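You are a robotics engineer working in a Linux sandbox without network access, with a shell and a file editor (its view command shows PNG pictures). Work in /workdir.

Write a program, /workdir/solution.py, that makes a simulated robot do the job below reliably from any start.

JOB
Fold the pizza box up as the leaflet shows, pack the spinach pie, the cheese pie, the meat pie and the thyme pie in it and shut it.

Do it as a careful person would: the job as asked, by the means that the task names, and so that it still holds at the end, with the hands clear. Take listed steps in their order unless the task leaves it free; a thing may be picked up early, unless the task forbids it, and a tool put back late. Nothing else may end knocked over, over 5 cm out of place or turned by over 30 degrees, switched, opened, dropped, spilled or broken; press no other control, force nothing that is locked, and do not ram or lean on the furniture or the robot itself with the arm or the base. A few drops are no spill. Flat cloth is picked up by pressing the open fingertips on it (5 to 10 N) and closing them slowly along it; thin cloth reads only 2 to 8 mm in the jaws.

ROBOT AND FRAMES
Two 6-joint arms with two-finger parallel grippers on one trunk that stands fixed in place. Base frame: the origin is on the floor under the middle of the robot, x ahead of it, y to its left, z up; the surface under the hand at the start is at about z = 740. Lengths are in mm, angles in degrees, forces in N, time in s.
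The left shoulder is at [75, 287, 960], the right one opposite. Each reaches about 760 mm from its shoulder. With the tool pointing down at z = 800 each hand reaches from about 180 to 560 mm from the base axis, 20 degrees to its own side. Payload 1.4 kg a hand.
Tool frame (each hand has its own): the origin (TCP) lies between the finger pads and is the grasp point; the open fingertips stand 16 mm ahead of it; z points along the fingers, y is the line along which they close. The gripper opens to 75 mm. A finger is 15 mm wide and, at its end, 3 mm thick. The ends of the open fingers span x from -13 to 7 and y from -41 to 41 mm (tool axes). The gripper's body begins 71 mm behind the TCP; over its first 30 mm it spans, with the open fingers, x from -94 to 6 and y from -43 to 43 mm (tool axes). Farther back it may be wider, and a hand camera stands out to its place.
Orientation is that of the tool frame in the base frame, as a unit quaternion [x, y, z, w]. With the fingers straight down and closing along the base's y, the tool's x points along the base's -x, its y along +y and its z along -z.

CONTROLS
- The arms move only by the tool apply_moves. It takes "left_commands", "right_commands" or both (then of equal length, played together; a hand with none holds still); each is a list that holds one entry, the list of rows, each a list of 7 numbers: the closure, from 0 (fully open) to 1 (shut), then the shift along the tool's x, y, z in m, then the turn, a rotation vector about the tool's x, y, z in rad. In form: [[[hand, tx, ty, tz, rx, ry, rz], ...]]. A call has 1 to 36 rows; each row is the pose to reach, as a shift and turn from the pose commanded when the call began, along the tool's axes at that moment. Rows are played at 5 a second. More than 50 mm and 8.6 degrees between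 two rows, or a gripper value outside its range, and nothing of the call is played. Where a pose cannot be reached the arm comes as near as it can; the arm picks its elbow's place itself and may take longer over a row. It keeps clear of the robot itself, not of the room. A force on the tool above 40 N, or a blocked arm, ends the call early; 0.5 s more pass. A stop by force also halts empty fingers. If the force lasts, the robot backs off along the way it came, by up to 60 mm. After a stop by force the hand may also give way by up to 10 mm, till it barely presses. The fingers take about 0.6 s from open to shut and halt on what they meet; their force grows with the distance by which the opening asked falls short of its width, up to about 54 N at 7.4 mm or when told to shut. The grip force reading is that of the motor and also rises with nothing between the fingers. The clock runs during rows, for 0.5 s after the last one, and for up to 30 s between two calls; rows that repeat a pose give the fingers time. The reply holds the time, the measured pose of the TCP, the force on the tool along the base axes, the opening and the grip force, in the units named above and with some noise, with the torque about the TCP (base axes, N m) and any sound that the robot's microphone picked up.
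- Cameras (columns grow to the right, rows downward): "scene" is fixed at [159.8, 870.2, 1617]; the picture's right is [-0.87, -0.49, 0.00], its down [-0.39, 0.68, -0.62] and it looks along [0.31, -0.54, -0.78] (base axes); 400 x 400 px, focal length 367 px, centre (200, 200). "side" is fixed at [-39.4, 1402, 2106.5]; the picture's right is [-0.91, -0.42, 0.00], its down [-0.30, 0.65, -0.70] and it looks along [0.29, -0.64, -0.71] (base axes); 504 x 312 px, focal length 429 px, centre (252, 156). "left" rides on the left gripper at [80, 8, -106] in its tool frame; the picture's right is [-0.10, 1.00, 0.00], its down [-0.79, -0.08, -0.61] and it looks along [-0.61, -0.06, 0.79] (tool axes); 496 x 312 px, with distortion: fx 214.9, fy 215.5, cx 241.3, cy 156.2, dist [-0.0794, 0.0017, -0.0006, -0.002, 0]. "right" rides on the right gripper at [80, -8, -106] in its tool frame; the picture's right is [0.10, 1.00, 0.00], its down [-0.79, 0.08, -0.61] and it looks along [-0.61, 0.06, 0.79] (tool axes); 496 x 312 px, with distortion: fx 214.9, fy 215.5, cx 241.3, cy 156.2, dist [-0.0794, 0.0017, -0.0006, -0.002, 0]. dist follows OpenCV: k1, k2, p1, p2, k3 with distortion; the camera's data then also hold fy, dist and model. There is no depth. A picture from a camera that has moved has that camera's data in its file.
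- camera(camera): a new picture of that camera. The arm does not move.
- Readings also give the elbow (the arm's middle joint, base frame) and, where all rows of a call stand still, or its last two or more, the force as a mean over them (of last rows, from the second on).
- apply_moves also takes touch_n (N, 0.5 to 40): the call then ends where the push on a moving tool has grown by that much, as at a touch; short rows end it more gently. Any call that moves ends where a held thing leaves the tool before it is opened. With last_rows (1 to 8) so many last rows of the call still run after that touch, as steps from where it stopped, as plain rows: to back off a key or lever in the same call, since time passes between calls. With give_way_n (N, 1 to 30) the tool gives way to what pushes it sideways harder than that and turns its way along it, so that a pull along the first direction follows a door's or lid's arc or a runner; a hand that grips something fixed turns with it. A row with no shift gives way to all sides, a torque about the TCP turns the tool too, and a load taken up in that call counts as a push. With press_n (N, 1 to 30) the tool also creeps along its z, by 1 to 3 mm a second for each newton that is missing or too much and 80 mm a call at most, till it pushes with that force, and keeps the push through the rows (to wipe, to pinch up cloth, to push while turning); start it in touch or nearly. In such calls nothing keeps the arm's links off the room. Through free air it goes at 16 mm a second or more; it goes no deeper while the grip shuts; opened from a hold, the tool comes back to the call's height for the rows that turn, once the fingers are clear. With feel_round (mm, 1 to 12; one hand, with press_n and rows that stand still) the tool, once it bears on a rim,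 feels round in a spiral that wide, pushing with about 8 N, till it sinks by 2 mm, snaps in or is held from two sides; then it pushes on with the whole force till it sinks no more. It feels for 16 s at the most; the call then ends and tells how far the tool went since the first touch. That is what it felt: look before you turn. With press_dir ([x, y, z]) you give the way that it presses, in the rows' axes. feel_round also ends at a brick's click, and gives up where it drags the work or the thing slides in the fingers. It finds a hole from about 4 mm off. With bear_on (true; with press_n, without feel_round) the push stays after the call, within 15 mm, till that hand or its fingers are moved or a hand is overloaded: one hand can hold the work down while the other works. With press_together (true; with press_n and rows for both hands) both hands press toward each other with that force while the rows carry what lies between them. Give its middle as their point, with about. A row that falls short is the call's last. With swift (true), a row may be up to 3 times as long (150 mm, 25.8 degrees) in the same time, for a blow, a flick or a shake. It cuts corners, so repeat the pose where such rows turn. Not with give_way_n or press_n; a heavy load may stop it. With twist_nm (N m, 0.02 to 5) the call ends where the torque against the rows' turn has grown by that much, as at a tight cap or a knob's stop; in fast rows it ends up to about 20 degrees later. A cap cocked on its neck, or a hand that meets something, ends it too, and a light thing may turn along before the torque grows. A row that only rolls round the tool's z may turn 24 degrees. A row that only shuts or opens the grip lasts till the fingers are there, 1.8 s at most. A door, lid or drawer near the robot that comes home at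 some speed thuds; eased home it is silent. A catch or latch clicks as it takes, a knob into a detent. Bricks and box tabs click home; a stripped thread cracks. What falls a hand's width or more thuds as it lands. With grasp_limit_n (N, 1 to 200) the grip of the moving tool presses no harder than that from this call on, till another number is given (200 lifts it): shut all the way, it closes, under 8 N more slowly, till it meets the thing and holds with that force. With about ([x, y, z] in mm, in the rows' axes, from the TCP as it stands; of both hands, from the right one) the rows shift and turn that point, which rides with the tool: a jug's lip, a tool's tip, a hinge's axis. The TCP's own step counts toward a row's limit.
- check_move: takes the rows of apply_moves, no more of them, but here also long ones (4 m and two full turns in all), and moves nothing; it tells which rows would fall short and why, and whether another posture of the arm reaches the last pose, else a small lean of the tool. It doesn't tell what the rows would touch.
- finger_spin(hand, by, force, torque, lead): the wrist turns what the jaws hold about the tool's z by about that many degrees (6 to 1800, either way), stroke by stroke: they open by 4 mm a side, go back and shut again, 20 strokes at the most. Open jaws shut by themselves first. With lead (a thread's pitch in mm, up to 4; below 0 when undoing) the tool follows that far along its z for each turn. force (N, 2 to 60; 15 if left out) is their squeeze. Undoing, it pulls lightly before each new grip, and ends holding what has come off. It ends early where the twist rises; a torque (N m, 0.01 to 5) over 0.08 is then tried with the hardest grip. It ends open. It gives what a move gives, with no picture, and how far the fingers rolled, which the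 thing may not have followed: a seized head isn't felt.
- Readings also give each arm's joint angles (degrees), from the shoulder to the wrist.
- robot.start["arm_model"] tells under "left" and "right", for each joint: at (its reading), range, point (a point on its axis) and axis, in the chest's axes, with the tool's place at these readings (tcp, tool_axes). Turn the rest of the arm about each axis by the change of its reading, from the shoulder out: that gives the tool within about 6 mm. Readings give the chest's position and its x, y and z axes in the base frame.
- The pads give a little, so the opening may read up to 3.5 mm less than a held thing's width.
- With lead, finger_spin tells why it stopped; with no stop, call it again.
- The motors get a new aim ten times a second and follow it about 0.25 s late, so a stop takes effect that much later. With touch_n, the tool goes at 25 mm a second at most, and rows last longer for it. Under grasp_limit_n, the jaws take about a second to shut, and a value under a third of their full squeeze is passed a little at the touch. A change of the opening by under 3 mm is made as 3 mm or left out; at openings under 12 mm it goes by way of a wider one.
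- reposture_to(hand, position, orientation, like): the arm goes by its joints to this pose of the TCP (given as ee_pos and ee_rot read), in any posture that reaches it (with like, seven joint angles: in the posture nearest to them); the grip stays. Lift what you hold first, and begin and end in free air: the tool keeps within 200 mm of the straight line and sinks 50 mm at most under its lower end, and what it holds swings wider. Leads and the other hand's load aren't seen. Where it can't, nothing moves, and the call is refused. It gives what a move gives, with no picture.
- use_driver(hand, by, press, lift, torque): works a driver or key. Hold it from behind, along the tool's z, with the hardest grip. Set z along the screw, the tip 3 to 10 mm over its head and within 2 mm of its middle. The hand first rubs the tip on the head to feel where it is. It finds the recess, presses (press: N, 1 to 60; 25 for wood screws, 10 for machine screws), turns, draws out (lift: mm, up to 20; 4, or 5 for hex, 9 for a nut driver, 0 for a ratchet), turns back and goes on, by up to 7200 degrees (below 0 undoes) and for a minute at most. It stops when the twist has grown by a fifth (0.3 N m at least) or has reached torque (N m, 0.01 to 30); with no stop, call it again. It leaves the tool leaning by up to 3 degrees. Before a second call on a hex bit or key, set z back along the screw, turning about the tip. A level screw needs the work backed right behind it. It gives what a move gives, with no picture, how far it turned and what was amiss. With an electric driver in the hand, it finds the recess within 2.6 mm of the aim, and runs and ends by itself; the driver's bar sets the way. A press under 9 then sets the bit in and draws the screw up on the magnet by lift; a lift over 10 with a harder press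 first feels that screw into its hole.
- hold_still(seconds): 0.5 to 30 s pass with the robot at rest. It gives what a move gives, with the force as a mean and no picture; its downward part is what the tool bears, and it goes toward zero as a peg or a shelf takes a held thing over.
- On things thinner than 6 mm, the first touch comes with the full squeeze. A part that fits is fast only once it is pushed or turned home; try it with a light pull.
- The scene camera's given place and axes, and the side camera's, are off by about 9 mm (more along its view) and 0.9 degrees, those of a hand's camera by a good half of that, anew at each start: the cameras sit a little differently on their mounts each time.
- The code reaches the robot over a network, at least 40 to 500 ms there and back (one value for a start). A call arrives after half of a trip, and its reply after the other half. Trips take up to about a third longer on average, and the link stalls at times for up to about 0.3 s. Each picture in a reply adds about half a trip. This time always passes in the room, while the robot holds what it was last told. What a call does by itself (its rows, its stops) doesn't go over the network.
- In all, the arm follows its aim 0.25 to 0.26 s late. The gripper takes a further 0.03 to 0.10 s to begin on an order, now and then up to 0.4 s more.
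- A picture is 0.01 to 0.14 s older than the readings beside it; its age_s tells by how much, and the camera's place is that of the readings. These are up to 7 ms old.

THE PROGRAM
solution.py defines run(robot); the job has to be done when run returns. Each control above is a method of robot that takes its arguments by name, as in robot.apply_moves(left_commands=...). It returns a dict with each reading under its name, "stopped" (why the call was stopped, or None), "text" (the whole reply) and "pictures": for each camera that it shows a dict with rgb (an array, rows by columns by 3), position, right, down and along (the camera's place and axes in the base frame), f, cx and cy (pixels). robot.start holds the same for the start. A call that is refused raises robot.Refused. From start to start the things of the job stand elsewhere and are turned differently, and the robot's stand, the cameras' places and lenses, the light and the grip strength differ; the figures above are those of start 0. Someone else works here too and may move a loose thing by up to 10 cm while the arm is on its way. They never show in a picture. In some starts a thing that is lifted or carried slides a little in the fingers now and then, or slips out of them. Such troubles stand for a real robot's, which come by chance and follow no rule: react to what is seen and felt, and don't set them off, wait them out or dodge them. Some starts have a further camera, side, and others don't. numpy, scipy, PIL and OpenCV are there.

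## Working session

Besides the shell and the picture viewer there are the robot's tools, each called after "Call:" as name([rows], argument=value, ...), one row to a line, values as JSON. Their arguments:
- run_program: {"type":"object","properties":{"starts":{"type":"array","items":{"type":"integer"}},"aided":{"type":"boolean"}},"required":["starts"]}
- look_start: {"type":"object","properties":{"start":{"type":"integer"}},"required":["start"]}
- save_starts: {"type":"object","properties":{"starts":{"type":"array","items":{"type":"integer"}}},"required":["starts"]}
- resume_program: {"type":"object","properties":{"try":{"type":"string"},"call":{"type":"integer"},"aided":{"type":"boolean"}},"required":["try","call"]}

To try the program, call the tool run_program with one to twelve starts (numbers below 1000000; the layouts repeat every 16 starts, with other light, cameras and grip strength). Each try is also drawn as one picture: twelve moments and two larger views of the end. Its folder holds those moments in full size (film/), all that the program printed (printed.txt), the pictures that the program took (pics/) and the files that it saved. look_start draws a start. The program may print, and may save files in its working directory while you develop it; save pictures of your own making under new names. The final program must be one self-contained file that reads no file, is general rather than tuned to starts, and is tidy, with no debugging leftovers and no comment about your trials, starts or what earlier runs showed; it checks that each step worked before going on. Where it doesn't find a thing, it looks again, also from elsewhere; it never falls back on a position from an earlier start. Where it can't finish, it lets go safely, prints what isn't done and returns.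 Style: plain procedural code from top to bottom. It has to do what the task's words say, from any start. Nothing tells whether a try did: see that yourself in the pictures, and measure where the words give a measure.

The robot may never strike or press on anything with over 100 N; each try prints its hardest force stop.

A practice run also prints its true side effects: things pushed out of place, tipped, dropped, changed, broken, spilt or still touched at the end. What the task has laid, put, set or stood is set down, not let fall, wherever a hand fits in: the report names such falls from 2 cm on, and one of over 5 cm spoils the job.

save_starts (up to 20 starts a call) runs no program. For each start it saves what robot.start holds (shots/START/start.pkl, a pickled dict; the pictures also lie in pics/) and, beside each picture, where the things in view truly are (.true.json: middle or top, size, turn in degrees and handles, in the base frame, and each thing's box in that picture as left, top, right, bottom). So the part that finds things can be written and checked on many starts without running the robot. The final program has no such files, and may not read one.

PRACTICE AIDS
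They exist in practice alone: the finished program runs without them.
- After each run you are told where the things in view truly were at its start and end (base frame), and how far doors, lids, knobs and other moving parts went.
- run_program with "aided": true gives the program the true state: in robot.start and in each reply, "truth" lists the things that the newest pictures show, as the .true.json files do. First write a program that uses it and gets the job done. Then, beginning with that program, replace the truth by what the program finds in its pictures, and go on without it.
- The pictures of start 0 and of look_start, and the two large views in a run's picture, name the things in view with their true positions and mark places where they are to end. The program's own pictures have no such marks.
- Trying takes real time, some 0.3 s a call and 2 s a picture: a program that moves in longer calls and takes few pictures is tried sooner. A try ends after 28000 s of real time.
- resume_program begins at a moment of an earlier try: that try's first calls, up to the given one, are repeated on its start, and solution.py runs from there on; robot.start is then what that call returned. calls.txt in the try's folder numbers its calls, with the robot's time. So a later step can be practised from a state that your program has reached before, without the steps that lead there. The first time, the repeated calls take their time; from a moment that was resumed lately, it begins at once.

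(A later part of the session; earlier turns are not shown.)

```bash
cd /workdir && sed -n 420,650p src/50_steps.py; cat e20.py; cat mk.sh d.sh
```

```text
        first = 0.65 * (bend - 10)
        follow(job, "left", [(*ear_grip(job, name, side, angle, 0), 0) for angle in np.linspace(bend, first, 10)], spin=7.5)
        loosen(job, CREASE[name], 6, first)
    follow(job, "left", [(*ear_grip(job, name, side, first, 0), 26)], rest=3)
    follow(job, "left", [(*ear_grip(job, name, side, first, 50), 26)], speed=14)
    wall = CREASE[PANELS[name][0]]
    loosen(job, wall, 1.5, min(job.x[wall], 91) if held else job.x[wall])
    unsettle(job, 3, 1)
    return held


# ---------------------------------------------------------------- the front wall

def toward(degrees):
    """The direction of a panel, inward and upward, that has been turned this far up from lying flat."""
    return np.array([-np.cos(np.radians(degrees)), np.sin(np.radians(degrees))])


def stage(tip, force, tilt, opening):
    """The pushing fingertip's place and force (inward, up) from the front crease, the hand's tilt and its opening."""
    return SimpleNamespace(tip=np.array(tip, float), force=np.array(force, float), tilt=tilt, opening=opening)


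def lifting_stage(front):
    bent = min(front / 16, 1)
    wall = front + 15 * bent
    face = max(wall, 65)
    edge = 53.2 * toward(front) + 6.7 * toward(front + 8 * bent) + 52 * toward(wall)
    force = bent * 2.3 * toward((front + wall) / 2 + 90) - 1.5 * unit(edge)
    return stage(edge - min(17, edge[1] - 3) * toward(face) - 2 * toward(face + 90), force, -40, 0)


def leaning_stage(tip, force, tilt):
    """A stage with the outer fingertip against the upright front wall."""
    return stage(tip, force, tilt, (tip[0] + HALF_CARD) / np.cos(np.radians(tilt)))


def between(a, b):
    count = int(max(np.linalg.norm(b.tip - a.tip) / 5, abs(b.opening - a.opening) / 3.2, np.linalg.norm(b.force - a.force) / 2, 1))
    return [stage(*(x + (y - x) * (i + 1) / count for x, y in zip(vars(a).values(), vars(b).values()))) for i in range(count)]


def rolling_pose(job, style, stage, back=0.0):
    """The hand's pose at a stage of the roll, its push and the point where that acts."""
    along, side, swing = style
    crease, out = hinge(job, "front", along)
    point = crease + (back - stage.tip[0]) * out + stage.tip[1] * UP
    p, R = jaws(out, side, stage.tilt, point, stage.opening)
    lean = turn(out, swing)
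    return point + lean @ (p - point), lean @ R, stage.force[1] * UP - stage.force[0] * out, point


def clamp_side(job):
    """Holds the near wall upright, and the box down by it, with the left hand. Gives the way out."""
    hand, u = "left", PANELS["near side"][1][0]
    top = u - 30 * np.cos(np.radians(job.x[CREASE["near side"]]))

    def poses_of(style):
        return [(*wall_grip(job.x[:3], top, *style, rise), 50) for rise in (60, 0)]

    style = choose(job, hand, [(v, side) for v in (40, 55, 20) for side in (1, -1)], poses_of, 15)
    if style is None:
        raise Failed("the near wall is out of reach")
    travel(job, hand, *poses_of(style)[0])
    observe(job, hand)
    above, low = poses_of(style)
    follow(job, hand, [low], grasp_limit_n=200)
    p, R = wall_grip(job.x[:3], u, *style, 0)
    R = heading(job) @ turn((0, 1, 0), 2) @ heading(job).T @ R
    follow(job, hand, [(p, R, 0)], rest=6)
    if not 0.5 < opening_of(job, hand) < 6:
        raise Failed("the left hand does not find the near wall")
    loosen(job, CREASE["near side"], 1, 90)
    unsettle(job, 4, 1.5)
    return above, (p, R, 50), (p, R, 50), (p, R, 0)


def roll_front(job, hold):
    """Lifts the front wall by the edge of its inner wall, rolls that over the ears and squeezes the two together."""
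    hand = "right"
    lift = [lifting_stage(front) for front in np.arange(7, 52, 4.0)]
    over = [stage((-32, 82), (2.4, 0.3), -40, 25), stage((-16, 83), (2.2, 0), -40, 45), stage((0, 84), (2.2, 0), -40, 56),
            stage((10, 84), (5, -0.5), -40, 56), stage((18, 81), (6.5, -2.5), -40, 56), stage((26, 75), (4.5, -3.5), -40, 56),
            stage((31, 66), (3.5, -4.5), -40, 56)]
    down = [stage((33, 56), (4, -7), -40, 48), leaning_stage((33, 46), (4, -8), -32), leaning_stage((31, 35), (4, -6), -18),
            leaning_stage((29, 23), (3, -4), -5), leaning_stage((28, 9), (2, -3), 0)]
    shut = [leaning_stage((9, 9), (1, 0), 0)]

    def poses_of(style):
        return [(*rolling_pose(job, style, stage)[:2], stage.opening) for stage in lift[::3] + over + down + shut]

    styles = [(along, side, swing) for swing in (0, 15, 28) for along in (0, 22, -22) for side in (1, -1)]
    style = choose(job, hand, styles, poses_of, 15)
    if style is None:
        raise Failed("the front wall is out of reach")
    p, R = rolling_pose(job, style, lift[0], 18)[:2]
    travel(job, hand, p + 70 * UP, R, 0)
    observe(job, hand)
    p, R = rolling_pose(job, style, lift[0], 18)[:2]
    follow(job, hand, [(p + 6 * UP, R, 0)], grasp_limit_n=200)
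    settle(job, hand, p + 6 * UP, R, 0, within=1.5)
    aim, axes = aimed_pose(job, hand)
    follow(job, hand, [(aim - 11 * UP, axes, 0)], speed=3)
    felt_height(job, hand, TIP, 2.8)
    p, R = hold[-1][:2]
    tip, pivot = turn(heading(job)[:, 0], -5), at(job, 0, 110, 0)
    follow(job, "left", [(pivot + tip @ (p - pivot) + 8 * UP, tip @ R, 0)], speed=6, spin=2, rest=2)
    TELL(job, 'tipped', 'left'); print(all_truth(job))
    under = rolling_pose(job, style, lift[0], -2)[:2]
    follow(job, hand, [(*under, 0)], speed=6)
    settle(job, hand, *under, 0, within=2)
    follow(job, "left", [(p, R, 0), (*bearing(job, "left", p, R, -24 * UP, p + R @ TIP), 0)], speed=6, spin=2, rest=2)
    TELL(job, 'under %s' % (style,), hand)
    last = lift[0]
    for part in (lift, over[:3], over[3:], down, shut):
        way, steps, last = [], [step for a, b in zip([last] + part, part) for step in between(a, b)], part[-1]
        for step in steps:
            p, R, force, point = rolling_pose(job, style, step)
            way.append((*bearing(job, hand, p, R, force, point), step.opening))
        follow(job, hand, way, speed=14, spin=5, rest=2, sliding=True)
        TELL(job, 'plan %s %.0f' % (to_box(job, point), step.opening), hand)
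    job.style = style
    keep(job, 'down')


def clamp_front(job):
    """Holds the box by its front wall with the right hand. Gives the way out."""
    hand = "right"

    def poses_of(style):
        return [(*rolling_pose(job, style, stage((21.3, height), (0, 0), 0, 36))[:2], 36) for height in (85, 22)]

    style = choose(job, hand, [(along, side, swing) for swing in (0, 15, 28) for along in (0, 22) for side in (1, -1)], poses_of, 15)
    if style is None:
        raise Failed("the front wall is out of reach")
    travel(job, hand, *poses_of(style)[0])
    observe(job, hand)
    above, (p, R, _) = poses_of(style)
    follow(job, hand, [(p, R, 36)], grasp_limit_n=200)
    follow(job, hand, [(p, R, 0)], rest=4)
    follow(job, hand, [(*bearing(job, hand, p, R, -5 * UP, p), 0)])
    if not 5 < opening_of(job, hand) < 13:
        raise Failed("the right hand does not find the front wall")
    return above, (p, R, 36), (p, R, 36), (p, R, 0)


# ---------------------------------------------------------------- the lid

def lid_point(job, back, lid, local):
    """Where a point of the lid, given as on the flat blank, is at these angles of the back wall and the lid."""
    box = job.x[BOX].copy()
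    box[CREASE["back"]], box[CREASE["lid"]] = back, lid
    return placed(panel_frames(box), [NAMES.index("lid")], np.array([local], float))[0]


def raise_back(job):
    """Takes the lid by a wing and swings it up till the back wall stands."""
    hand = "left"

    def grip(style, angle, rise=0.0):
        name, v, side = style
        u = PANELS[name][1][0]
        R = heading(job) @ turn((1, 0, 0), np.interp(angle, (0, 90), (-30, 42))) @ tool_axes(-UP, (side, 0, 0))
        return lid_point(job, angle, 0, (u, v, 17)) - R @ (TIP + (0, 0, rise)), R

    def poses_of(style):
        return [(*grip(style, angle, rise), 44) for angle, rise in ((0, 50), (0, 0), (45, 0), (90, 0), (50, 50))]

    style = choose(job, hand, [(name, v, side) for name in ("near wing", "far wing") for v in (255, 280, 230) for side in (1, -1)], poses_of, 15)
    if style is None:
        raise Failed("the lid's wings are out of reach")
    travel(job, hand, *grip(style, 0, 50), 44)
    observe(job, hand)
    follow(job, hand, [(*grip(style, 0), 44)], grasp_limit_n=22)
    follow(job, hand, [(*grip(style, 0), 0)], rest=6)
    TELL(job, 'wing held %s' % (style,), hand)
    follow(job, hand, [(*grip(style, angle), 0) for angle in np.linspace(0, 45, 10)], speed=18, spin=6)
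    TELL(job, 'back 45', hand)
    follow(job, hand, [(*grip(style, angle), 0) for angle in np.linspace(45, 91, 10)], speed=18, spin=6, rest=24)
    TELL(job, 'back 90', hand)
    follow(job, hand, [(*grip(style, angle), 0) for angle in np.linspace(91, 52, 9)], speed=18, spin=6)
    follow(job, hand, [(*grip(style, 52), 30)], rest=3)
    follow(job, hand, [(*grip(style, 52, 55), 30)], speed=14)
    loosen(job, CREASE["back"], 4, 50)
    loosen(job, CREASE["lid"], 3)


def shut_lid(job, hold):
    """Pushes the lid over from behind with the fingertips and presses it home."""
    hand = "left"
    start = job.x[CREASE["back"]], job.x[CREASE["lid"]]

    def push(style, back, lid, off=0.0):
        R = heading(job) @ turn((1, 0, 0), -style[1] * np.interp(back + lid, (120, 170), (1, 0))) @ tool_axes(-UP, (0, style[0], 0))
        clear = np.interp(back + lid, (45, 85, 150), (24, 6, 2))
        return lid_point(job, back, lid, (0, 318, -clear - off)) - R @ TIP, R

    first = [(back, np.interp(back, (start[0], 90), (start[1], 18))) for back in np.linspace(start[0], 90, 8)] + [(90, 25), (90, 32)]
    second = [(np.interp(lid, (55, 75), (90, 86)), lid) for lid in np.arange(38, 84, 4)]
    last = [(86, 87), (87, 90), (88, 91), (90, 91), (91, 91)]

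    def poses_of(style):
        return [(*push(style, *angles), 0) for angles in (first + second + last)[::4]]

    style = choose(job, hand, [(side, lean) for lean in (20, 10) for side in (1, -1)],
                   lambda style: [(*push(style, *angles, 25), 0) for angles in first[:1]])
    if style is None:
        raise Failed("the lid is out of reach")
    p, R = push(style, *start, 25)
    travel(job, hand, p + 60 * UP, R, 0)
    follow(job, hand, [(p, R, 0)], grasp_limit_n=200)
    follow(job, hand, [(*push(style, *angles), 0) for angles in first], speed=16)
    TELL(job, 'lid first %s' % (style,), hand)
    follow(job, "right", hold[::-1], speed=12)
    view_from(job, "right", at(job, 0, -350, 0), 330)
    for k in range(0, len(second), 3):
        follow(job, hand, [(*push(style, *angles), 0) for angles in second[k:k + 3]], speed=10)
        TELL(job, 'lid %s' % (second[k:k + 3][-1],), hand)
    for angles in last:
        follow(job, hand, [(*push(style, *angles), 0)], speed=5)
        TELL(job, 'lid %s' % (angles,), hand)
    p, R = push(style, 90, 90)
    follow(job, hand, [(*bearing(job, hand, p, R, -12 * UP, p + R @ TIP), 0)], speed=5, rest=25)
    TELL(job, 'pressed', hand)
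    follow(job, hand, [(p + 8 * UP, R, 0)], speed=5, rest=5)
    TELL(job, 'eased', hand)
    follow(job, hand, [(p + 80 * UP, R, 0)], speed=10, rest=5)
    TELL(job, 'left', hand)
def run(robot):
    job=resumed(robot) if 'DRY' not in globals() else spy_begin(robot,'/workdir/runs/037_start10/state_303.pkl'); x0=job.x0
    try:
        shift_box(job,(385,120,6),x0-85); job.only=('front','top','inner','ns','fs','ffe'); keep(job,'shifted')
        job.hold=hold=clamp_side(job); TELL(job,'clamp','left'); keep(job,'held')
        roll_front(job,hold)
        p,R=aimed_pose(job,'right')
        follow(job,'right',[(p,R,0)],rest=5); TELL(job,'shut','right')
        if opening_of(job,'right')>11:
            follow(job,'right',[(p+12*UP,R,0)],rest=5,sliding=True); TELL(job,'pulled','right')
            follow(job,'right',[(p-12*UP,R,0)],rest=5,sliding=True); TELL(job,'pushed','right')
            follow(job,'right',[(p,R,0)],rest=1,sliding=True)
        resume(job,'right'); p,R=aimed_pose(job,'right')
        follow(job,'right',[(p,R,34)],rest=3); TELL(job,'open','right')
        follow(job,'right',[(p+35*UP,R,34),(p+70*UP-50*heading(job)[:,1],R,34)])
        view_from(job,'right',at(job,0,-330,0),330)
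        follow(job,'left',hold[::-1]); cheat(job); survey(job,0,-90); TELL(job,'end'); keep(job,'front')
    except Failed as e: print("FAILED",e,[(f.name,f.lineno) for f in traceback.extract_tb(e.__traceback__)])
    finally: dump()
import traceback,sys
#!/bin/bash
# usage: mk.sh main-file  -> solution.py with the dev aids
cd /workdir; cat src/[0-7]*.py src/80_dev.py "$1" > solution.py; cat src/[0-7]*.py src/80_dev.py > core.py
#!/bin/bash
# dry-run all layouts
cd /workdir; export OMP_NUM_THREADS=1 OPENBLAS_NUM_THREADS=1
(python3 dry.py 0 1 2 3 4 5 6 7 "$@" > /tmp/a.txt 2>&1 &  python3 dry.py 8 9 10 11 12 13 14 15 "$@" > /tmp/b.txt 2>&1; wait); cat /tmp/a.txt /tmp/b.txt | grep -v '^tray'
```

```bash
cd /workdir && cat src/00_head.py src/20_box.py src/80_dev.py; cat e19.py
```

```text
"""Folds a pizza box from its flat blank, packs four pies into it and shuts it."""
import re
from types import SimpleNamespace

import cv2
import numpy as np
from scipy.spatial.transform import Rotation

TABLE = 740.0
HANDS = ("left", "right")
UP = np.array([0.0, 0.0, 1.0])


class Failed(Exception):
    """A step could not be done."""


# ---------------------------------------------------------------- small geometry

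def turn(axis, degrees):
    x, y, z = axis
    c, s = np.cos(np.radians(degrees)), np.sin(np.radians(degrees))
    k = 1 - c
    return np.array([[c + x * x * k, x * y * k - z * s, x * z * k + y * s],
                     [y * x * k + z * s, c + y * y * k, y * z * k - x * s],
                     [z * x * k - y * s, z * y * k + x * s, c + z * z * k]])


def from_vector(degrees):
    size = np.linalg.norm(degrees)
    return turn(np.asarray(degrees) / size, size) if size > 1e-9 else np.eye(3)


def to_vector(R):
    return np.degrees(Rotation.from_matrix(R).as_rotvec())


def unit(v):
    v = np.asarray(v, float)
    return v / (np.linalg.norm(v, axis=-1, keepdims=True) + 1e-12)


def cross(a, b):
    return np.stack([a[..., 1] * b[..., 2] - a[..., 2] * b[..., 1],
                     a[..., 2] * b[..., 0] - a[..., 0] * b[..., 2],
                     a[..., 0] * b[..., 1] - a[..., 1] * b[..., 0]], -1)


def tool_axes(z, y):
    """The tool's axes with the fingers along z, closing as nearly along y as may be."""
    z = unit(z)
    x = unit(cross(np.asarray(y, float), z))
    return np.array([x, cross(z, x), z]).T


# ---------------------------------------------------------------- the blank
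# Flat, in mm from the middle of its bottom: u across it, v along it toward the lid.

HALF_CARD = 1.5


def mirrored(points):
    return [(-u, v) for u, v in points[::-1]]


def symmetric(points):
    return points + mirrored(points)


SIDE = [(96.5, -98.3), (149.7, -98.3), (149.7, 98.3), (96.5, 98.3)]
BACK_EAR = [(98.8, 98.3), (147.9, 98.3), (147.9, 137.5), (138.3, 159), (98.8, 159)]
FRONT_EAR = [(u, -v) for u, v in BACK_EAR[::-1]]
WING = [(91.9, 163), (103, 167.6), (116.6, 180.4), (126.6, 195.6), (135, 212.6), (135, 326), (91.9, 341.6)]
INNER = [(36, -213.5), (38, -216.5), (68, -216.5), (70, -213.5), (90.6, -213.5), (93.4, -161.5)]
# Each panel: what it hangs on, a point of its crease, the crease's axis, its outline.
PANELS = {
    "bottom": (None, None, None, symmetric([(96.5, -101.6), (96.5, 101.6)])),
    "far side": ("bottom", (96.5, 0), (0, -1), SIDE),
    "near side": ("bottom", (-96.5, 0), (0, 1), mirrored(SIDE)),
    "far front ear": ("far side", (123, -98.3), (-1, 0), FRONT_EAR),
    "near front ear": ("near side", (-123, -98.3), (-1, 0), mirrored(FRONT_EAR)),
    "far back ear": ("far side", (123, 98.3), (1, 0), BACK_EAR),
    "near back ear": ("near side", (-123, 98.3), (1, 0), mirrored(BACK_EAR)),
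    "front": ("bottom", (0, -101.6), (-1, 0), symmetric([(96, -154.8), (96, -101.6)])),
    "top": ("front", (0, -154.8), (-1, 0), symmetric([(93.4, -161.5), (93.4, -154.8)])),
    "inner": ("top", (0, -161.5), (-1, 0), symmetric(INNER)),
    "back": ("bottom", (0, 101.6), (1, 0), symmetric([(95.5, 101.6), (95.5, 154.6)])),
    "lid": ("back", (0, 154.6), (1, 0), symmetric([(91.9, 154.6), (91.9, 348.2)])),
    "far wing": ("lid", (91.9, 270), (0, -1), WING),
    "near wing": ("lid", (-91.9, 270), (0, 1), mirrored(WING)),
    "flap": ("lid", (0, 348.2), (1, 0), symmetric([(85.7, 348.2), (74.4, 392.5)])),
}
NAMES = list(PANELS)
OUTLINES = [np.array(panel[3], float) for panel in PANELS.values()]
# The box's state: x, y and heading of its bottom, then the angle of each crease.
CREASE = {name: 2 + k for k, name in enumerate(NAMES) if k}


def hangs_on(name, other):
    return name is not None and (name == other or hangs_on(PANELS[name][0], other))


CARRIES = np.array([[hangs_on(name, other) for other in NAMES[1:]] for name in NAMES], float)


def panel_frames(box):
    """For each panel the turn and shift that take it from the flat blank to its place."""
    R, t = np.empty((len(NAMES), 3, 3)), np.empty((len(NAMES), 3))
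    R[0], t[0] = turn(UP, box[2]), (box[0], box[1], TABLE + HALF_CARD)
    for name, index in CREASE.items():
        parent, point, axis, _ = PANELS[name]
        k, j, point = index - 2, NAMES.index(parent), np.array([*point, 0.0])
        R[k] = R[j] @ turn((*axis, 0), box[index])
        t[k] = t[j] + R[j] @ point - R[k] @ point
    return R, t


def placed(frames, panel, local):
    return np.einsum("nij,nj->ni", frames[0][panel], local) + frames[1][panel]


def within(outline, points):
    a, b = outline[:, None], np.roll(outline, -1, 0)[:, None]
    spans = (a[..., 1] > points[:, 1]) != (b[..., 1] > points[:, 1])
    x = a[..., 0] + (points[:, 1] - a[..., 1]) * (b[..., 0] - a[..., 0]) / (b[..., 1] - a[..., 1] + 1e-12)
    return (spans & (points[:, 0] < x)).sum(0) % 2 == 1


def first_card(frames, eye, points):
    """On each ray from the eye through a point: how far (1 at the point) the first card lies, and which."""
    nearest, which = np.full(len(points), np.inf), np.full(len(points), -1)
    for k, outline in enumerate(OUTLINES):
        origin, rays = (eye - frames[1][k]) @ frames[0][k], (points - eye) @ frames[0][k]
        for face in (-HALF_CARD, HALF_CARD):
            far = (face - origin[2]) / (rays[:, 2] + 1e-12)
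            met = (far > 0) & (far < nearest) & within(outline, origin[:2] + far[:, None] * rays[:, :2])
            nearest[met], which[met] = far[met], k
    return nearest, which


def edge_points(spacing):
    rows = []
    for k, outline in enumerate(OUTLINES):
        for a, b in zip(outline, np.roll(outline, -1, 0)):
            count = int(np.linalg.norm(b - a) / spacing)
            rows += [(k, *(a + (b - a) * (i + 0.5) / count), 0, *unit(b - a), 0) for i in range(count)]
    rows = np.array(rows)
    return rows[:, 0].astype(int), rows[:, 1:4], rows[:, 4:7]


EDGE_PANEL, EDGE_POINT, EDGE_WAY = edge_points(5.0)


# ---- development aids
import pickle, os
np.set_printoptions(precision=1,suppress=True,linewidth=220)
TRUE_NAME={'pizza box '+a:b for a,b in {'left side':'near side','right side':'far side','left front ear':'near front ear','right front ear':'far front ear','left back ear':'near back ear','right back ear':'far back ear','front wall':'front','wall top':'top','inner wall':'inner','back wall':'back','lid':'lid','left lid wing':'near wing','right lid wing':'far wing','lid flap':'flap'}.items()}
SHORT={n:(''.join(w[0] for w in n.split()) if ' ' in n else n) for n in NAMES}
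LOG=[]
def true_text(reply,skip0=True):
    T=reply.get('truth') or []
    return ' '.join(f"{SHORT[TRUE_NAME[t['name']]]}={t['now']:.1f}" for t in T if t['name'] in TRUE_NAME and (abs(t['now'])>0.6 or not skip0))+' |'+' '.join(f" {t['centre']} {t['yaw']} tilt {t['tilt']}" for t in T if t['name']=='pizza box')
class Spy:
    def __init__(s,robot): s.r=robot; s.start=robot.start; s.Refused=robot.Refused; s.n=0; s.last=robot.start; s.job=None; s.truth={}
    def __getattr__(s,name):
        def call(**kw):
            o=getattr(s.r,name)(**kw); s.n+=1
            if name=='camera':
                for t in o.get('truth') or []: s.truth[t['name']]=t
                LOG.append(dict(n=s.n,cam=kw['camera'],pic=o['pictures'][kw['camera']],read={k:v for k,v in s.last.items() if k not in('pictures','text')},truth=o.get('truth'),x=None if s.job is None else s.job.x.copy(),P=None if s.job is None else s.job.P.astype(np.float32)))
                s.cam=o
            elif 'left_ee_pos' in o:
                s.last=o
                extra=[l for l in o['text'].split('\n') if l.split(':')[0] not in o or 'sound' in l or 'heard' in l]
                if o['stopped'] or extra: print('   #%d'%s.n,o['stopped'],extra)
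            return o
        return call
def spy_begin(robot,state=None):
    spy=Spy(robot)
    if state is None: job=begin(spy)
    else:
        job=SimpleNamespace(**pickle.load(open(state,'rb'))); job.robot=spy; spy.n=job.n; spy.last=job.reading
    spy.job=job
    return job
def keep(job,tag=''):
    d={k:v for k,v in vars(job).items() if k!='robot'}; d['n']=job.robot.n; d['reading']={k:v for k,v in job.reading.items() if k!='pictures'}
    pickle.dump(d,open(f'state_{job.robot.n}.pkl','wb')); print('== kept',job.robot.n,tag)
def dump(): pickle.dump(LOG,open('log.pkl','wb'))
def to_box(job,p): return (p-[job.x[0],job.x[1],TABLE])@turn(UP,job.x[2])
def tell(job,hand,tag='',cam=None):
    p,R=pose(job,hand); a,Ra=aimed_pose(job,hand); o=job.reading; B=turn(UP,job.x[2])
    g=o[hand+'_opening']/2
    s=f"#{job.robot.n} {tag} tips {to_box(job,p+R@[2,-g,16])} {to_box(job,p+R@[2,g,16])} lag {(p-a)@B} {to_vector(R@Ra.T)@B} F {np.array(o.get(hand+'_mean force',o[hand+'_wrist_force']))@B} op {2*g} {o[hand+'_grip_force']}"
    if cam:
        look(job,cam); s+=' T: '+true_text(job.robot.cam)
    print(s)
def est(job): return str(job.x[:3])+' '+' '.join(f"{SHORT[n]}={job.x[i]:.0f}" for n,i in CREASE.items() if abs(job.x[i])>0.6)


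MOVES=[]
_play=play
def play(job,hand,steps,**o):
    s=_play(job,hand,steps,**o)
    MOVES.append(dict(x=job.x.copy(),n=job.robot.n,hand=hand,aim=steps[-1][0].copy(),q=job.q[hand].copy(),stop=s,read={k:v for k,v in job.reading.items() if k not in('pictures','text','truth')}))
    return s
def dump(): pickle.dump(LOG,open('log.pkl','wb')); pickle.dump(MOVES,open('moves.pkl','wb'))
def truth_of(job,name):
    for cam in('scene','left','right'):
        look(job,cam)
        for t in job.robot.cam.get('truth') or []:
            if TRUE_NAME.get(t['name'])==name: return t['now']
    return np.nan
def DEBUG(job,site,tag):
    h=site.hand; o=opening_of(job,h); p,R=pose(job,h)
    ui=(p+R@(TIP-(0,site.side*o/2,0))-site.crease)@site.out
    print(f"  #{job.robot.n} {SHORT[site.name]} {tag} tilt {np.degrees(np.arcsin(R[2,1]*site.side)):.0f}/{site.tilt} ui {ui:.0f} op {o:.1f}/{job.reading[h+'_grip_force']:.0f} F {force_on(job,h)@site.out:.0f},{force_on(job,h)[2]:.0f} x{site.extra:.2f} true {truth_of(job,site.name):.0f}",end='')
def AFTER(job,name):
    t=truth_of(job,name); print(f' -> est {job.x[CREASE[name]]:.0f} true {t:.0f} at {job.x[:3]}')
    if abs(t-job.x[CREASE[name]])>12: print('CHEAT'); loosen(job,CREASE[name],2,t); unsettle(job,8,3); observe(job,'left','scene')
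def cheat(job,cams=('scene','left')):
    for cam in cams:
        look(job,cam)
        for t in job.robot.cam.get('truth') or []:
            if t['name'] in TRUE_NAME: loosen(job,CREASE[TRUE_NAME[t['name']]],1,t['now'])
def all_truth(job,cams=('scene','left')):
    T={}
    for cam in cams:
        look(job,cam)
        for t in job.robot.cam.get('truth') or []: T[t['name']]=t
    return true_text({'truth':list(T.values())})
def TELL(job,tag,hand=None):
    if hand: tell(job,hand,tag); print('     T:',' '.join(w for w in all_truth(job,('scene',hand)).split('|')[0].split() if not getattr(job,'only',None) or w.split('=')[0] in job.only))
    else: print(f'#{job.robot.n}',tag,'est',est(job),' T:',all_truth(job))
def dev_tray(job):
    look(job,'scene'); P=np.array([t['centre'] for n,t in {**{t['name']:t for t in job.robot.start.get('truth') or []},**job.robot.truth}.items() if n.endswith(' pie')])
    c=P.mean(0); z=(((P-c)[:,:2]@[1,1j])**4).sum(); job.tray=(np.r_[c[:2],TABLE],turn(UP,np.degrees(np.angle(-z))/4)); print('tray',len(P),c)
def resumed(robot):
    import glob
    for f in sorted(glob.glob('/workdir/runs/*/state_*.pkl'))[::-1][:400]:
        r=pickle.load(open(f,'rb'))['reading']
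        if abs(r['time']-robot.start['time'])<3 and np.abs(np.array(r['left_ee_pos'])-robot.start['left_ee_pos']).max()<1.5 and np.abs(np.array(r['right_ee_pos'])-robot.start['right_ee_pos']).max()<1.5:
            print('state',f); return spy_begin(robot,f)
    raise Exception('no state')
def run(robot):
    job=spy_begin(robot); h='left'
    try:
        v=make_view(job,'scene',robot.start['pictures']['scene'])
        job.x[:3]=find_blank(job,v)[0]; job.x,job.P,c=fit_views(job,[v])
        calibrate(job,h,[(0,60,330,0,0),(0,200,300,50,0),(0,-60,300,-60,0),(-40,30,260,-90,10),(-40,30,260,90,10)])
        dev_tray(job); x0=job.x[0]; job.x0=x0
        job.far_limit=placed(panel_frames(job.x[BOX]),EDGE_PANEL,EDGE_POINT)[:,0].max()+55
        order=['near side','far side']
        if x0<400: order.reverse()
        raise_flap(job,order[0],50)
        shift_box(job,(395,230,2),x0-85)
        for name in order[::-1]: raise_flap(job,name,84 if name=='far side' else 64); shift_box(job,(400,230,2),x0-85)
        survey(job,200,90)
        calibrate(job,'right',[(0,-120,330,0,0),(0,-150,280,-60,0),(0,-120,280,50,10),(0,-60,260,-50,20)])
        keep(job,'walls')
        hold=hold_box(job,'right',[(-62,-195)],facing_from(job,'right',-62,-195),(34,25),16)
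        job.only=('ns','fs','nbe','fbe','nfe','ffe')
        for name in('near back ear','far back ear','far front ear','near front ear'):
            if name=='near front ear':
                survey(job,100,0)
                let_go(job,'right',hold); hold=hold_box(job,'right',[(62,-195)],facing_from(job,'right',62,-195),(34,25),16)
            fold_ear(job,name); observe(job,'left','scene'); cheat(job)
        let_go(job,'right',hold); view_from(job,'right',at(job,0,-330,0),330)
        survey(job,-120,0); TELL(job,'ears'); keep(job,'ears')
        site=pinning_site(job,'top',(45,40,35,30),2,WIDTH['top']); pinch_flap(job,site,2); loosen(job,CREASE['inner'],1.5,2); survey(job,-120); TELL(job,'top')
        shift_box(job,(385,120,6),x0-85); job.only=('front','top','inner','ns','fs'); keep(job,'shifted')
        job.hold=hold=clamp_side(job); TELL(job,'clamp','left'); keep(job,'held')
        roll_front(job)
        p,R=aimed_pose(job,'right')
        follow(job,'right',[(p,R,0)],rest=5); TELL(job,'shut','right')
        follow(job,'right',[(p,R,34)],rest=3); TELL(job,'open','right')
        follow(job,'right',[(p+70*UP,R,34)])
        view_from(job,'right',at(job,0,-330,0),330)
        follow(job,'left',hold[::-1]); cheat(job); survey(job,0,-90); TELL(job,'end'); keep(job,'front')
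    except Failed as e: print("FAILED",e,[(f.name,f.lineno) for f in traceback.extract_tb(e.__traceback__)])
    finally: dump()
import traceback,sys
```

```bash
cd /workdir && cat src/10_arm.py src/30_see.py
```

```text
# ---------------------------------------------------------------- the arms

JOINTS = [0, 1, 3, 4, 5, 6]
LINK_MASS = np.array([1.2, 0.8, 0.45, 0.4, 0.7])
# How an arm differs from its readings: joint offsets, joint scale, sag per N m,
# place and lean of its foot, place and lean of its camera.
OFFSET, SCALE, SAG, FOOT, MOUNT = slice(0, 6), slice(6, 12), slice(12, 16), slice(16, 22), slice(22, 28)
ARM_MEAN = np.r_[np.zeros(12), 0.0, 0.4, 0.6, 0.3, np.zeros(12)]
ARM_SPREAD = np.r_[[2.0] * 3, [3.0] * 3, [1.0] * 6, 0.2, 0.4, 0.6, 0.6, 9, 7, 4, 1, 1.2, 1, 4, 4, 4, 0.5, 0.5, 0.5]
MID_JOINTS = np.array([0, 20, 90, 60, 90, 0])


def make_arm(start, hand):
    model = start["arm_model"][hand]
    chest, axes = np.array(start["chest position"]), np.array(start["chest axes"]).T
    return SimpleNamespace(
        at=np.array(model["at"])[JOINTS], range=np.array(model["range"])[JOINTS],
        points=np.array(model["point"])[JOINTS] @ axes.T + chest,
        axes=unit(np.array(model["axis"])[JOINTS] @ axes.T), tcp=axes @ model["tcp"] + chest,
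        R=Rotation.from_matrix(axes @ np.array(model["tool_axes"]).T).as_matrix())


def forward(arm, q):
    """The tool's place and axes, and each joint's place and axis, at these joint angles."""
    R, t = np.eye(3), np.zeros(3)
    points, axes = np.empty((6, 3)), np.empty((6, 3))
    for i in range(6):
        points[i], axes[i] = R @ arm.points[i] + t, R @ arm.axes[i]
        R = R @ turn(arm.axes[i], q[i] - arm.at[i])
        t = points[i] - R @ arm.points[i]
    return R @ arm.tcp + t, R @ arm.R, points, axes


def weight_torques(p, R, points, axes):
    centres = np.vstack([(points[1:4] + points[2:5]) / 2, points[5], p + R @ [-40, 0, -80]])
    arms = [LINK_MASS[j - 1:] @ (centres[j - 1:] - points[j]) for j in range(1, 5)]
    return 9.81e-3 * (cross(np.array(arms), -UP) * axes[1:5]).sum(1)


def true_forward(arm, errors, q):
    """Where the tool truly is when the joints read q."""
    sag = np.r_[0, errors[SAG] * weight_torques(*forward(arm, q)), 0]
    p, R, points, axes = forward(arm, q + errors[OFFSET] + errors[SCALE] * (q - MID_JOINTS) / 100 + sag)
    lean, foot = from_vector(errors[FOOT][3:]), arm.points[0]
    shift = foot + errors[FOOT][:3] - lean @ foot
    return lean @ p + shift, lean @ R, points @ lean.T + shift, axes @ lean.T


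def error_effects(arm, errors, q, point):
    """Shift (mm) and turn (degrees) of a point on the tool for a unit of each of the arm's errors."""
    p, R, points, axes = true_forward(arm, errors, q)
    joint = np.vstack([np.radians(cross(axes, point - points)).T, axes.T])
    foot = np.eye(6)
    foot[:3, 3:] = np.radians(cross(np.eye(3), point - arm.points[0])).T
    return np.hstack([joint, joint * (q - MID_JOINTS) / 100, joint[:, 1:5] * weight_torques(p, R, points, axes),
                      foot, np.zeros((6, 6))])


def inverse(arm, errors, p, R, q):
    """Joint readings that bring the tool truly to a pose, and how far they fall short of it."""
    for _ in range(40):
        now, axes_now, points, axes = true_forward(arm, errors, q)
        miss = np.r_[p - now, 3.5 * to_vector(R @ axes_now.T)]
        if np.linalg.norm(miss) < 0.1:
            break
        J = np.vstack([np.radians(cross(axes, now - points)).T, 3.5 * axes.T])
        step = np.linalg.solve(J.T @ J + 0.005 * np.eye(6), J.T @ miss)
        moved = np.clip(q + step * min(1, 25 / np.abs(step).max()), arm.range[:, 0] + 1, arm.range[:, 1] - 1)
        if np.abs(moved - q).max() < 0.005:
            break
        q = moved
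    return q, np.linalg.norm(miss)


# ---------------------------------------------------------------- seeing
# One estimate with its covariance holds the box, both arms' errors and the fixed cameras' errors.

BOX = slice(0, 17)
PART = {"left": slice(17, 45), "right": slice(45, 73), "scene": slice(73, 79), "side": slice(79, 85)}
FIXED_SPREAD = np.array([8, 8, 8, 0.7, 0.7, 0.7])
PICTURE_SPREAD = np.array([0.6, 0.6, 0.6, 0.15, 0.15, 0.2])
TIP_CORNER = np.array([[6.5, -40.0, 15.0], [6.5, 40.0, 15.0]])


def project(view, points):
    d = (points - view.eye) @ view.R
    x, y = d[..., 0] / np.maximum(d[..., 2], 1), d[..., 1] / np.maximum(d[..., 2], 1)
    k1, k2, p1, p2, k3 = view.dist
    r2 = np.minimum(x * x + y * y, 4)
    radial = 1 + r2 * (k1 + r2 * (k2 + r2 * k3))
    u = x * radial + 2 * p1 * x * y + p2 * (r2 + 2 * x * x)
    v = y * radial + 2 * p2 * x * y + p1 * (r2 + 2 * y * y)
    return np.stack([u, v], -1) * view.focal + view.centre, d[..., 2]


def sample(image, pixels):
    pixels = pixels.astype(np.float32)
    return cv2.remap(image, pixels[..., 0], pixels[..., 1], cv2.INTER_LINEAR,
                     borderMode=cv2.BORDER_CONSTANT, borderValue=(np.nan,) * 3)


def make_view(job, camera, picture):
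    rgb = cv2.GaussianBlur(picture["rgb"].astype(np.float32), (0, 0), 0.6)
    view = SimpleNamespace(
        camera=camera, rgb=rgb, light=rgb.max(2), tan=(rgb[..., 0] - rgb[..., 2]) / (rgb[..., 0] + rgb[..., 2] + 10),
        told_eye=np.array(picture["position"]), dist=picture.get("dist", np.zeros(5)),
        told_R=Rotation.from_matrix(np.array([picture[k] for k in ("right", "down", "along")]).T).as_matrix(),
        focal=np.array([picture["f"], picture.get("fy", picture["f"])]),
        centre=np.array([picture["cx"], picture["cy"]]), q={hand: job.q[hand].copy() for hand in HANDS},
        opening={hand: job.reading[hand + "_opening"] for hand in HANDS})
    aim_view(job, view, job.x)
    return view


def aim_view(job, view, x, jitter=np.zeros(6)):
    """Sets where the camera truly was, given the estimate x."""
    errors = x[PART[view.camera]]
    if view.camera in HANDS:
        arm, q = job.arm[view.camera], view.q[view.camera]
        told_p, told_R = forward(arm, q)[:2]
        view.tool_p, view.tool_R = true_forward(arm, errors, q)[:2]
        view.eye = view.tool_p + view.tool_R @ ((view.told_eye - told_p) @ told_R + errors[MOUNT][:3])
        view.R = view.tool_R @ from_vector(errors[MOUNT][3:]) @ told_R.T @ view.told_R
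    else:
        view.eye, view.R = view.told_eye + errors[:3], from_vector(errors[3:]) @ view.told_R
    view.eye, view.R = view.eye + jitter[:3], from_vector(jitter[3:]) @ view.R


def camera_effects(job, view, x):
    """Shift and turn of the camera for a unit of each number of the estimate."""
    effects = np.zeros((6, len(x)))
    if view.camera in HANDS:
        own = error_effects(job.arm[view.camera], x[PART[view.camera]], view.q[view.camera], view.eye)
        own[:, MOUNT] = np.kron(np.eye(2), view.tool_R)
        effects[:, PART[view.camera]] = own
    else:
        effects[:, PART[view.camera]] = np.eye(6)
    return effects


def pixel_slopes(view, points, normals):
    """Pixels that each point moves along its normal for a mm along each axis."""
    here = project(view, points)[0]
    return np.stack([((project(view, points + 0.1 * step)[0] - here) * normals).sum(1) * 10 for step in np.eye(3)], 1)


def camera_rows(view, points, slopes):
    return -np.hstack([slopes, np.radians(cross(points - view.eye, slopes))])


def box_rows(frames, panel, points, slopes):
    pivots = placed(frames, np.arange(1, len(NAMES)), np.array([(*PANELS[n][1], 0) for n in NAMES[1:]], float))
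    axes = np.einsum("nij,nj->ni", frames[0][1:], np.array([(*PANELS[n][2], 0) for n in NAMES[1:]], float))
    folds = (cross(axes, points[:, None] - pivots) * slopes[:, None]).sum(2) * CARRIES[panel]
    heading = (cross(UP, points - frames[1][0]) * slopes).sum(1)
    return np.c_[slopes[:, :2], np.radians(heading), np.radians(folds)]


def arm_capsules(job, hand, q):
    p, R, points, _ = true_forward(job.arm[hand], job.x[PART[hand]], q)
    tool = np.array([[-44, 0, -200], [-44, 0, -90], [-40, 0, -60], [0, 0, 0], [-20, 0, -100], [85, 0, -105]]) @ R.T + p
    return [(points[0], points[1], 60), (points[1], points[2], 55), (points[2], points[3], 55),
            (points[3], points[4], 55), (tool[0], tool[1], 50), (tool[2], tool[3], 45), (tool[4], tool[5], 20)]


def behind_arms(job, view, points):
    hidden = np.zeros(len(points), bool)
    rays, far = unit(points - view.eye), np.linalg.norm(points - view.eye, axis=1)
    for hand in HANDS:
        for a, b, radius in arm_capsules(job, hand, view.q[hand])[:3 if hand == view.camera else 7]:
            centres = np.linspace(a, b, 8) - view.eye
            along = np.clip(rays @ centres.T, 0, far[:, None])
            hidden |= ((centres ** 2).sum(1) - 2 * along * (rays @ centres.T) + along ** 2 < radius ** 2).any(1)
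    return hidden


def seen_edges(job, view, frames):
    """Points of the box's outline against its background, with their pixels and outward normals."""
    k = EDGE_PANEL
    points = placed(frames, k, EDGE_POINT)
    way = np.einsum("nij,nj->ni", frames[0][k], EDGE_WAY)
    face = frames[0][k][:, :, 2]
    out = unit(cross(points - view.eye, way))
    out *= np.sign((out * cross(way, face)).sum(1))[:, None]
    points = points + HALF_CARD * face * np.sign((out * face).sum(1))[:, None]
    pixels, depth = project(view, points)
    height, width = view.tan.shape
    ok = (depth > 40) & (pixels > 3).all(1) & (pixels < (width - 4, height - 4)).all(1)
    for gap in (1.0, 6.0):
        ok[ok] = np.isinf(first_card(frames, view.eye, points[ok] + gap * out[ok])[0])
    ok[ok] = ~behind_arms(job, view, points[ok])
    k, points, way, out, pixels = k[ok], points[ok], way[ok], out[ok], pixels[ok]
    normals = unit((project(view, points + way)[0] - pixels)[:, ::-1] * (1, -1))
    normals *= np.sign(((project(view, points + out)[0] - pixels) * normals).sum(1))[:, None]
    return k, points, pixels, normals


def find_edges(view, pixels, normals, reach):
    """How far along each normal the card's colour ends, and whether it is seen to."""
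    steps = np.arange(-np.max(reach) - 3, np.max(reach) + 3.01, 0.5)
    line = pixels[:, None] + steps[None, :, None] * normals[:, None]
    tan, light = sample(view.tan, line), sample(view.light, line)
    fall = np.nan_to_num(tan[:, :-12] + tan[:, 2:-10] - tan[:, 12:] - tan[:, 10:-2]) / 2
    fall[~(np.minimum(light[:, :-12], light[:, 12:]) > 65) | (np.abs(steps[6:-6]) > reach[:, None])] = 0
    best, rows = np.argmax(np.minimum(fall, 0.16 + 0.1 * fall) - 0.04 * np.abs(steps[6:-6]) / reach[:, None], 1), np.arange(len(fall))
    part = tan[rows[:, None], best[:, None] + np.arange(13)]
    share = np.clip((part - part[:, -1:]) / (part[:, :1] - part[:, -1:] + 1e-6), 0, 1)
    shift = steps[best] + (share.sum(1) - 0.5) * 0.5
    return np.nan_to_num(shift), (fall[rows, best] > 0.09) & np.isfinite(shift)


def fit_views(job, views, reaches=(24, 24, 16, 10, 6, 4, 3, 3)):
    """Fits the estimate to the box's edges in these views. Gives it, its covariance and the share of edges met."""
    size, extra = len(job.x), 6 * len(views)
    prior = np.r_[job.x, np.zeros(extra)]
    P = np.diag(np.r_[np.zeros(size), np.tile(PICTURE_SPREAD ** 2, len(views))])
    P[:size, :size] = job.P
    known = np.linalg.inv(P)
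    x, fitted = prior.copy(), P
    for reach in reaches:
        frames, blocks = panel_frames(x[BOX]), []
        for i, view in enumerate(views):
            own = slice(size + 6 * i, size + 6 * i + 6)
            aim_view(job, view, x[:size], x[own])
            panel, points, pixels, normals = seen_edges(job, view, frames)
            if not len(panel):
                continue
            slopes = pixel_slopes(view, points, normals)
            J = np.zeros((len(panel), len(x)))
            J[:, own] = camera_rows(view, points, slopes)
            J[:, :size] = J[:, own] @ camera_effects(job, view, x[:size])
            J[:, BOX] = box_rows(frames, panel, points, slopes)
            window = np.clip(3 * np.sqrt(((J @ P) * J).sum(1)), 3, reach)
            shift, found = find_edges(view, pixels, normals, window)
            noise = np.hypot(0.4, 0.5 * np.linalg.norm(slopes, axis=1))
            lit = sample(view.light, pixels[:, None])[:, 0] > 65
            blocks.append((J, shift, found, np.maximum(noise, window / 6), panel, lit))
        if not blocks:
            return job.x, job.P, np.zeros((len(NAMES), 2))
        J, shift, found, noise, panel, lit = (np.concatenate(part) for part in zip(*blocks))
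        step = np.zeros(len(x))
        for _ in range(6):
            weight = found / (noise ** 2 + (shift - J @ step) ** 2 / 2) / 6
            info = known + J.T @ (J * weight[:, None])
            step = np.linalg.solve(info, J.T @ (weight * shift) + known @ (prior - x))
        x, fitted = x + step, np.linalg.inv(info)
    met = found & (np.abs(shift - J @ step) < 2.5 * noise)
    counts = np.c_[np.bincount(panel, met, len(NAMES)), np.bincount(panel, lit | met, len(NAMES))]
    for i, view in enumerate(views):
        aim_view(job, view, x[:size], x[size + 6 * i:size + 6 * i + 6])
    return x[:size], fitted[:size, :size], counts


def measure(job, rows, misses, noise):
    """Takes linear measurements into the estimate."""
    rows = np.atleast_2d(rows)
    gain = job.P @ rows.T @ np.linalg.inv(rows @ job.P @ rows.T + np.diag(np.ones(len(rows)) * noise ** 2))
    job.x = job.x + gain @ np.atleast_1d(misses)
    job.P = job.P - gain @ rows @ job.P
    job.P = (job.P + job.P.T) / 2


def fingertip_pixels(view):
    """The ends of the two open fingers in a hand's picture, or None where they don't stand out."""
    tips = []
    for left, right in ((140, 215), (265, 345)):
        light = cv2.resize(view.light[95:200, left:right], None, fx=4, fy=4, interpolation=cv2.INTER_LINEAR)
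        level, dark = np.percentile(light[:240], 70), np.percentile(light[320:], 25)
        for _ in range(2):
            labels = cv2.connectedComponents((light < min((level + dark) / 2, dark + 60)).astype(np.uint8))[1]
            if not labels[340:].any():
                return None
            finger = labels == np.bincount(labels[340:][labels[340:] > 0]).argmax()
            top = np.nonzero(finger.any(1))[0][0]
            if not 16 <= top < 300 or not 12 < finger[top + 6].sum() < 32 or not 40 < finger[top + 60].sum() < 100:
                return None
            column = np.nonzero(finger[top + 6])[0].mean()
            level = np.median(light[top - 16:top - 8, max(int(column) - 12, 0):int(column) + 12])
        tips.append(((column + 0.5) / 4 - 0.5 + left, top / 4 - 0.5 + 95))
    return np.array(tips) if 100 < tips[1][0] - tips[0][0] < 142 else None


def learn_mount(job, view):
    """Learns from the fingertips in its picture how a hand's camera sits on the hand."""
    tips = fingertip_pixels(view) if view.opening[view.camera] > 74 else None
    if tips is None:
        return False
    aim_view(job, view, job.x)
    points = np.repeat(TIP_CORNER @ view.tool_R.T + view.tool_p, 2, 0)
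    normals = np.tile(np.eye(2), (2, 1))
    rows = np.zeros((4, len(job.x)))
    rows[:, PART[view.camera]][:, MOUNT] = \
        camera_rows(view, points, pixel_slopes(view, points, normals)) @ np.kron(np.eye(2), view.tool_R)
    measure(job, rows, (tips - project(view, points[::2])[0]).ravel(), 0.6)
    return True


def loosen(job, index, spread, value=None):
    """Lets a number of the box's state be less sure, or sets it anew."""
    if value is not None:
        job.x[index] = value
        job.P[index, :] = job.P[:, index] = 0
    job.P[index, index] += spread ** 2


def find_blank(job, view):
    """The flat blank's likeliest x, y and heading in a view, and how well it fits there (1 at best)."""
    cell, corner = 5.0, np.array([-100.0, -600.0])
    grid = np.stack(np.meshgrid(np.arange(220), np.arange(340), indexing="ij"), -1) * cell + corner
    points = np.concatenate([grid, np.full((*grid.shape[:2], 1), TABLE + 3)], -1)
    pixels, depth = project(view, points)
    tan, light = sample(view.tan, pixels), sample(view.light, pixels)
    known = (depth > 50) & (light > 60) & ~behind_arms(job, view, points.reshape(-1, 3)).reshape(depth.shape)
    if known.sum() < 500:
        return np.zeros(3), 0.0
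    pale = np.percentile(tan[known], 15)
    card = np.where(known, np.clip((tan - pale - 0.13) / 0.06, -1, 1), 0).astype(np.float32)
    best = (np.zeros(3), 0.0)
    for heading in np.arange(-60, 61, 2.0):
        shape = np.zeros((181, 181), np.uint8)
        for outline in OUTLINES:
            corners = (outline @ turn(UP, heading)[:2, :2].T / cell + 90)[:, ::-1]
            cv2.fillPoly(shape, [np.round(corners * 16).astype(np.int32)], 1, shift=4)
        rim = cv2.dilate(shape, np.ones((13, 13), np.uint8)) - shape
        pattern = (shape / shape.sum() - rim / rim.sum()).astype(np.float32) / 2
        score = cv2.filter2D(card, -1, pattern, borderType=cv2.BORDER_CONSTANT)
        at = np.unravel_index(score.argmax(), score.shape)
        if score[at] > best[1]:
            best = (np.r_[grid[at], heading], float(score[at]))
    return best
```

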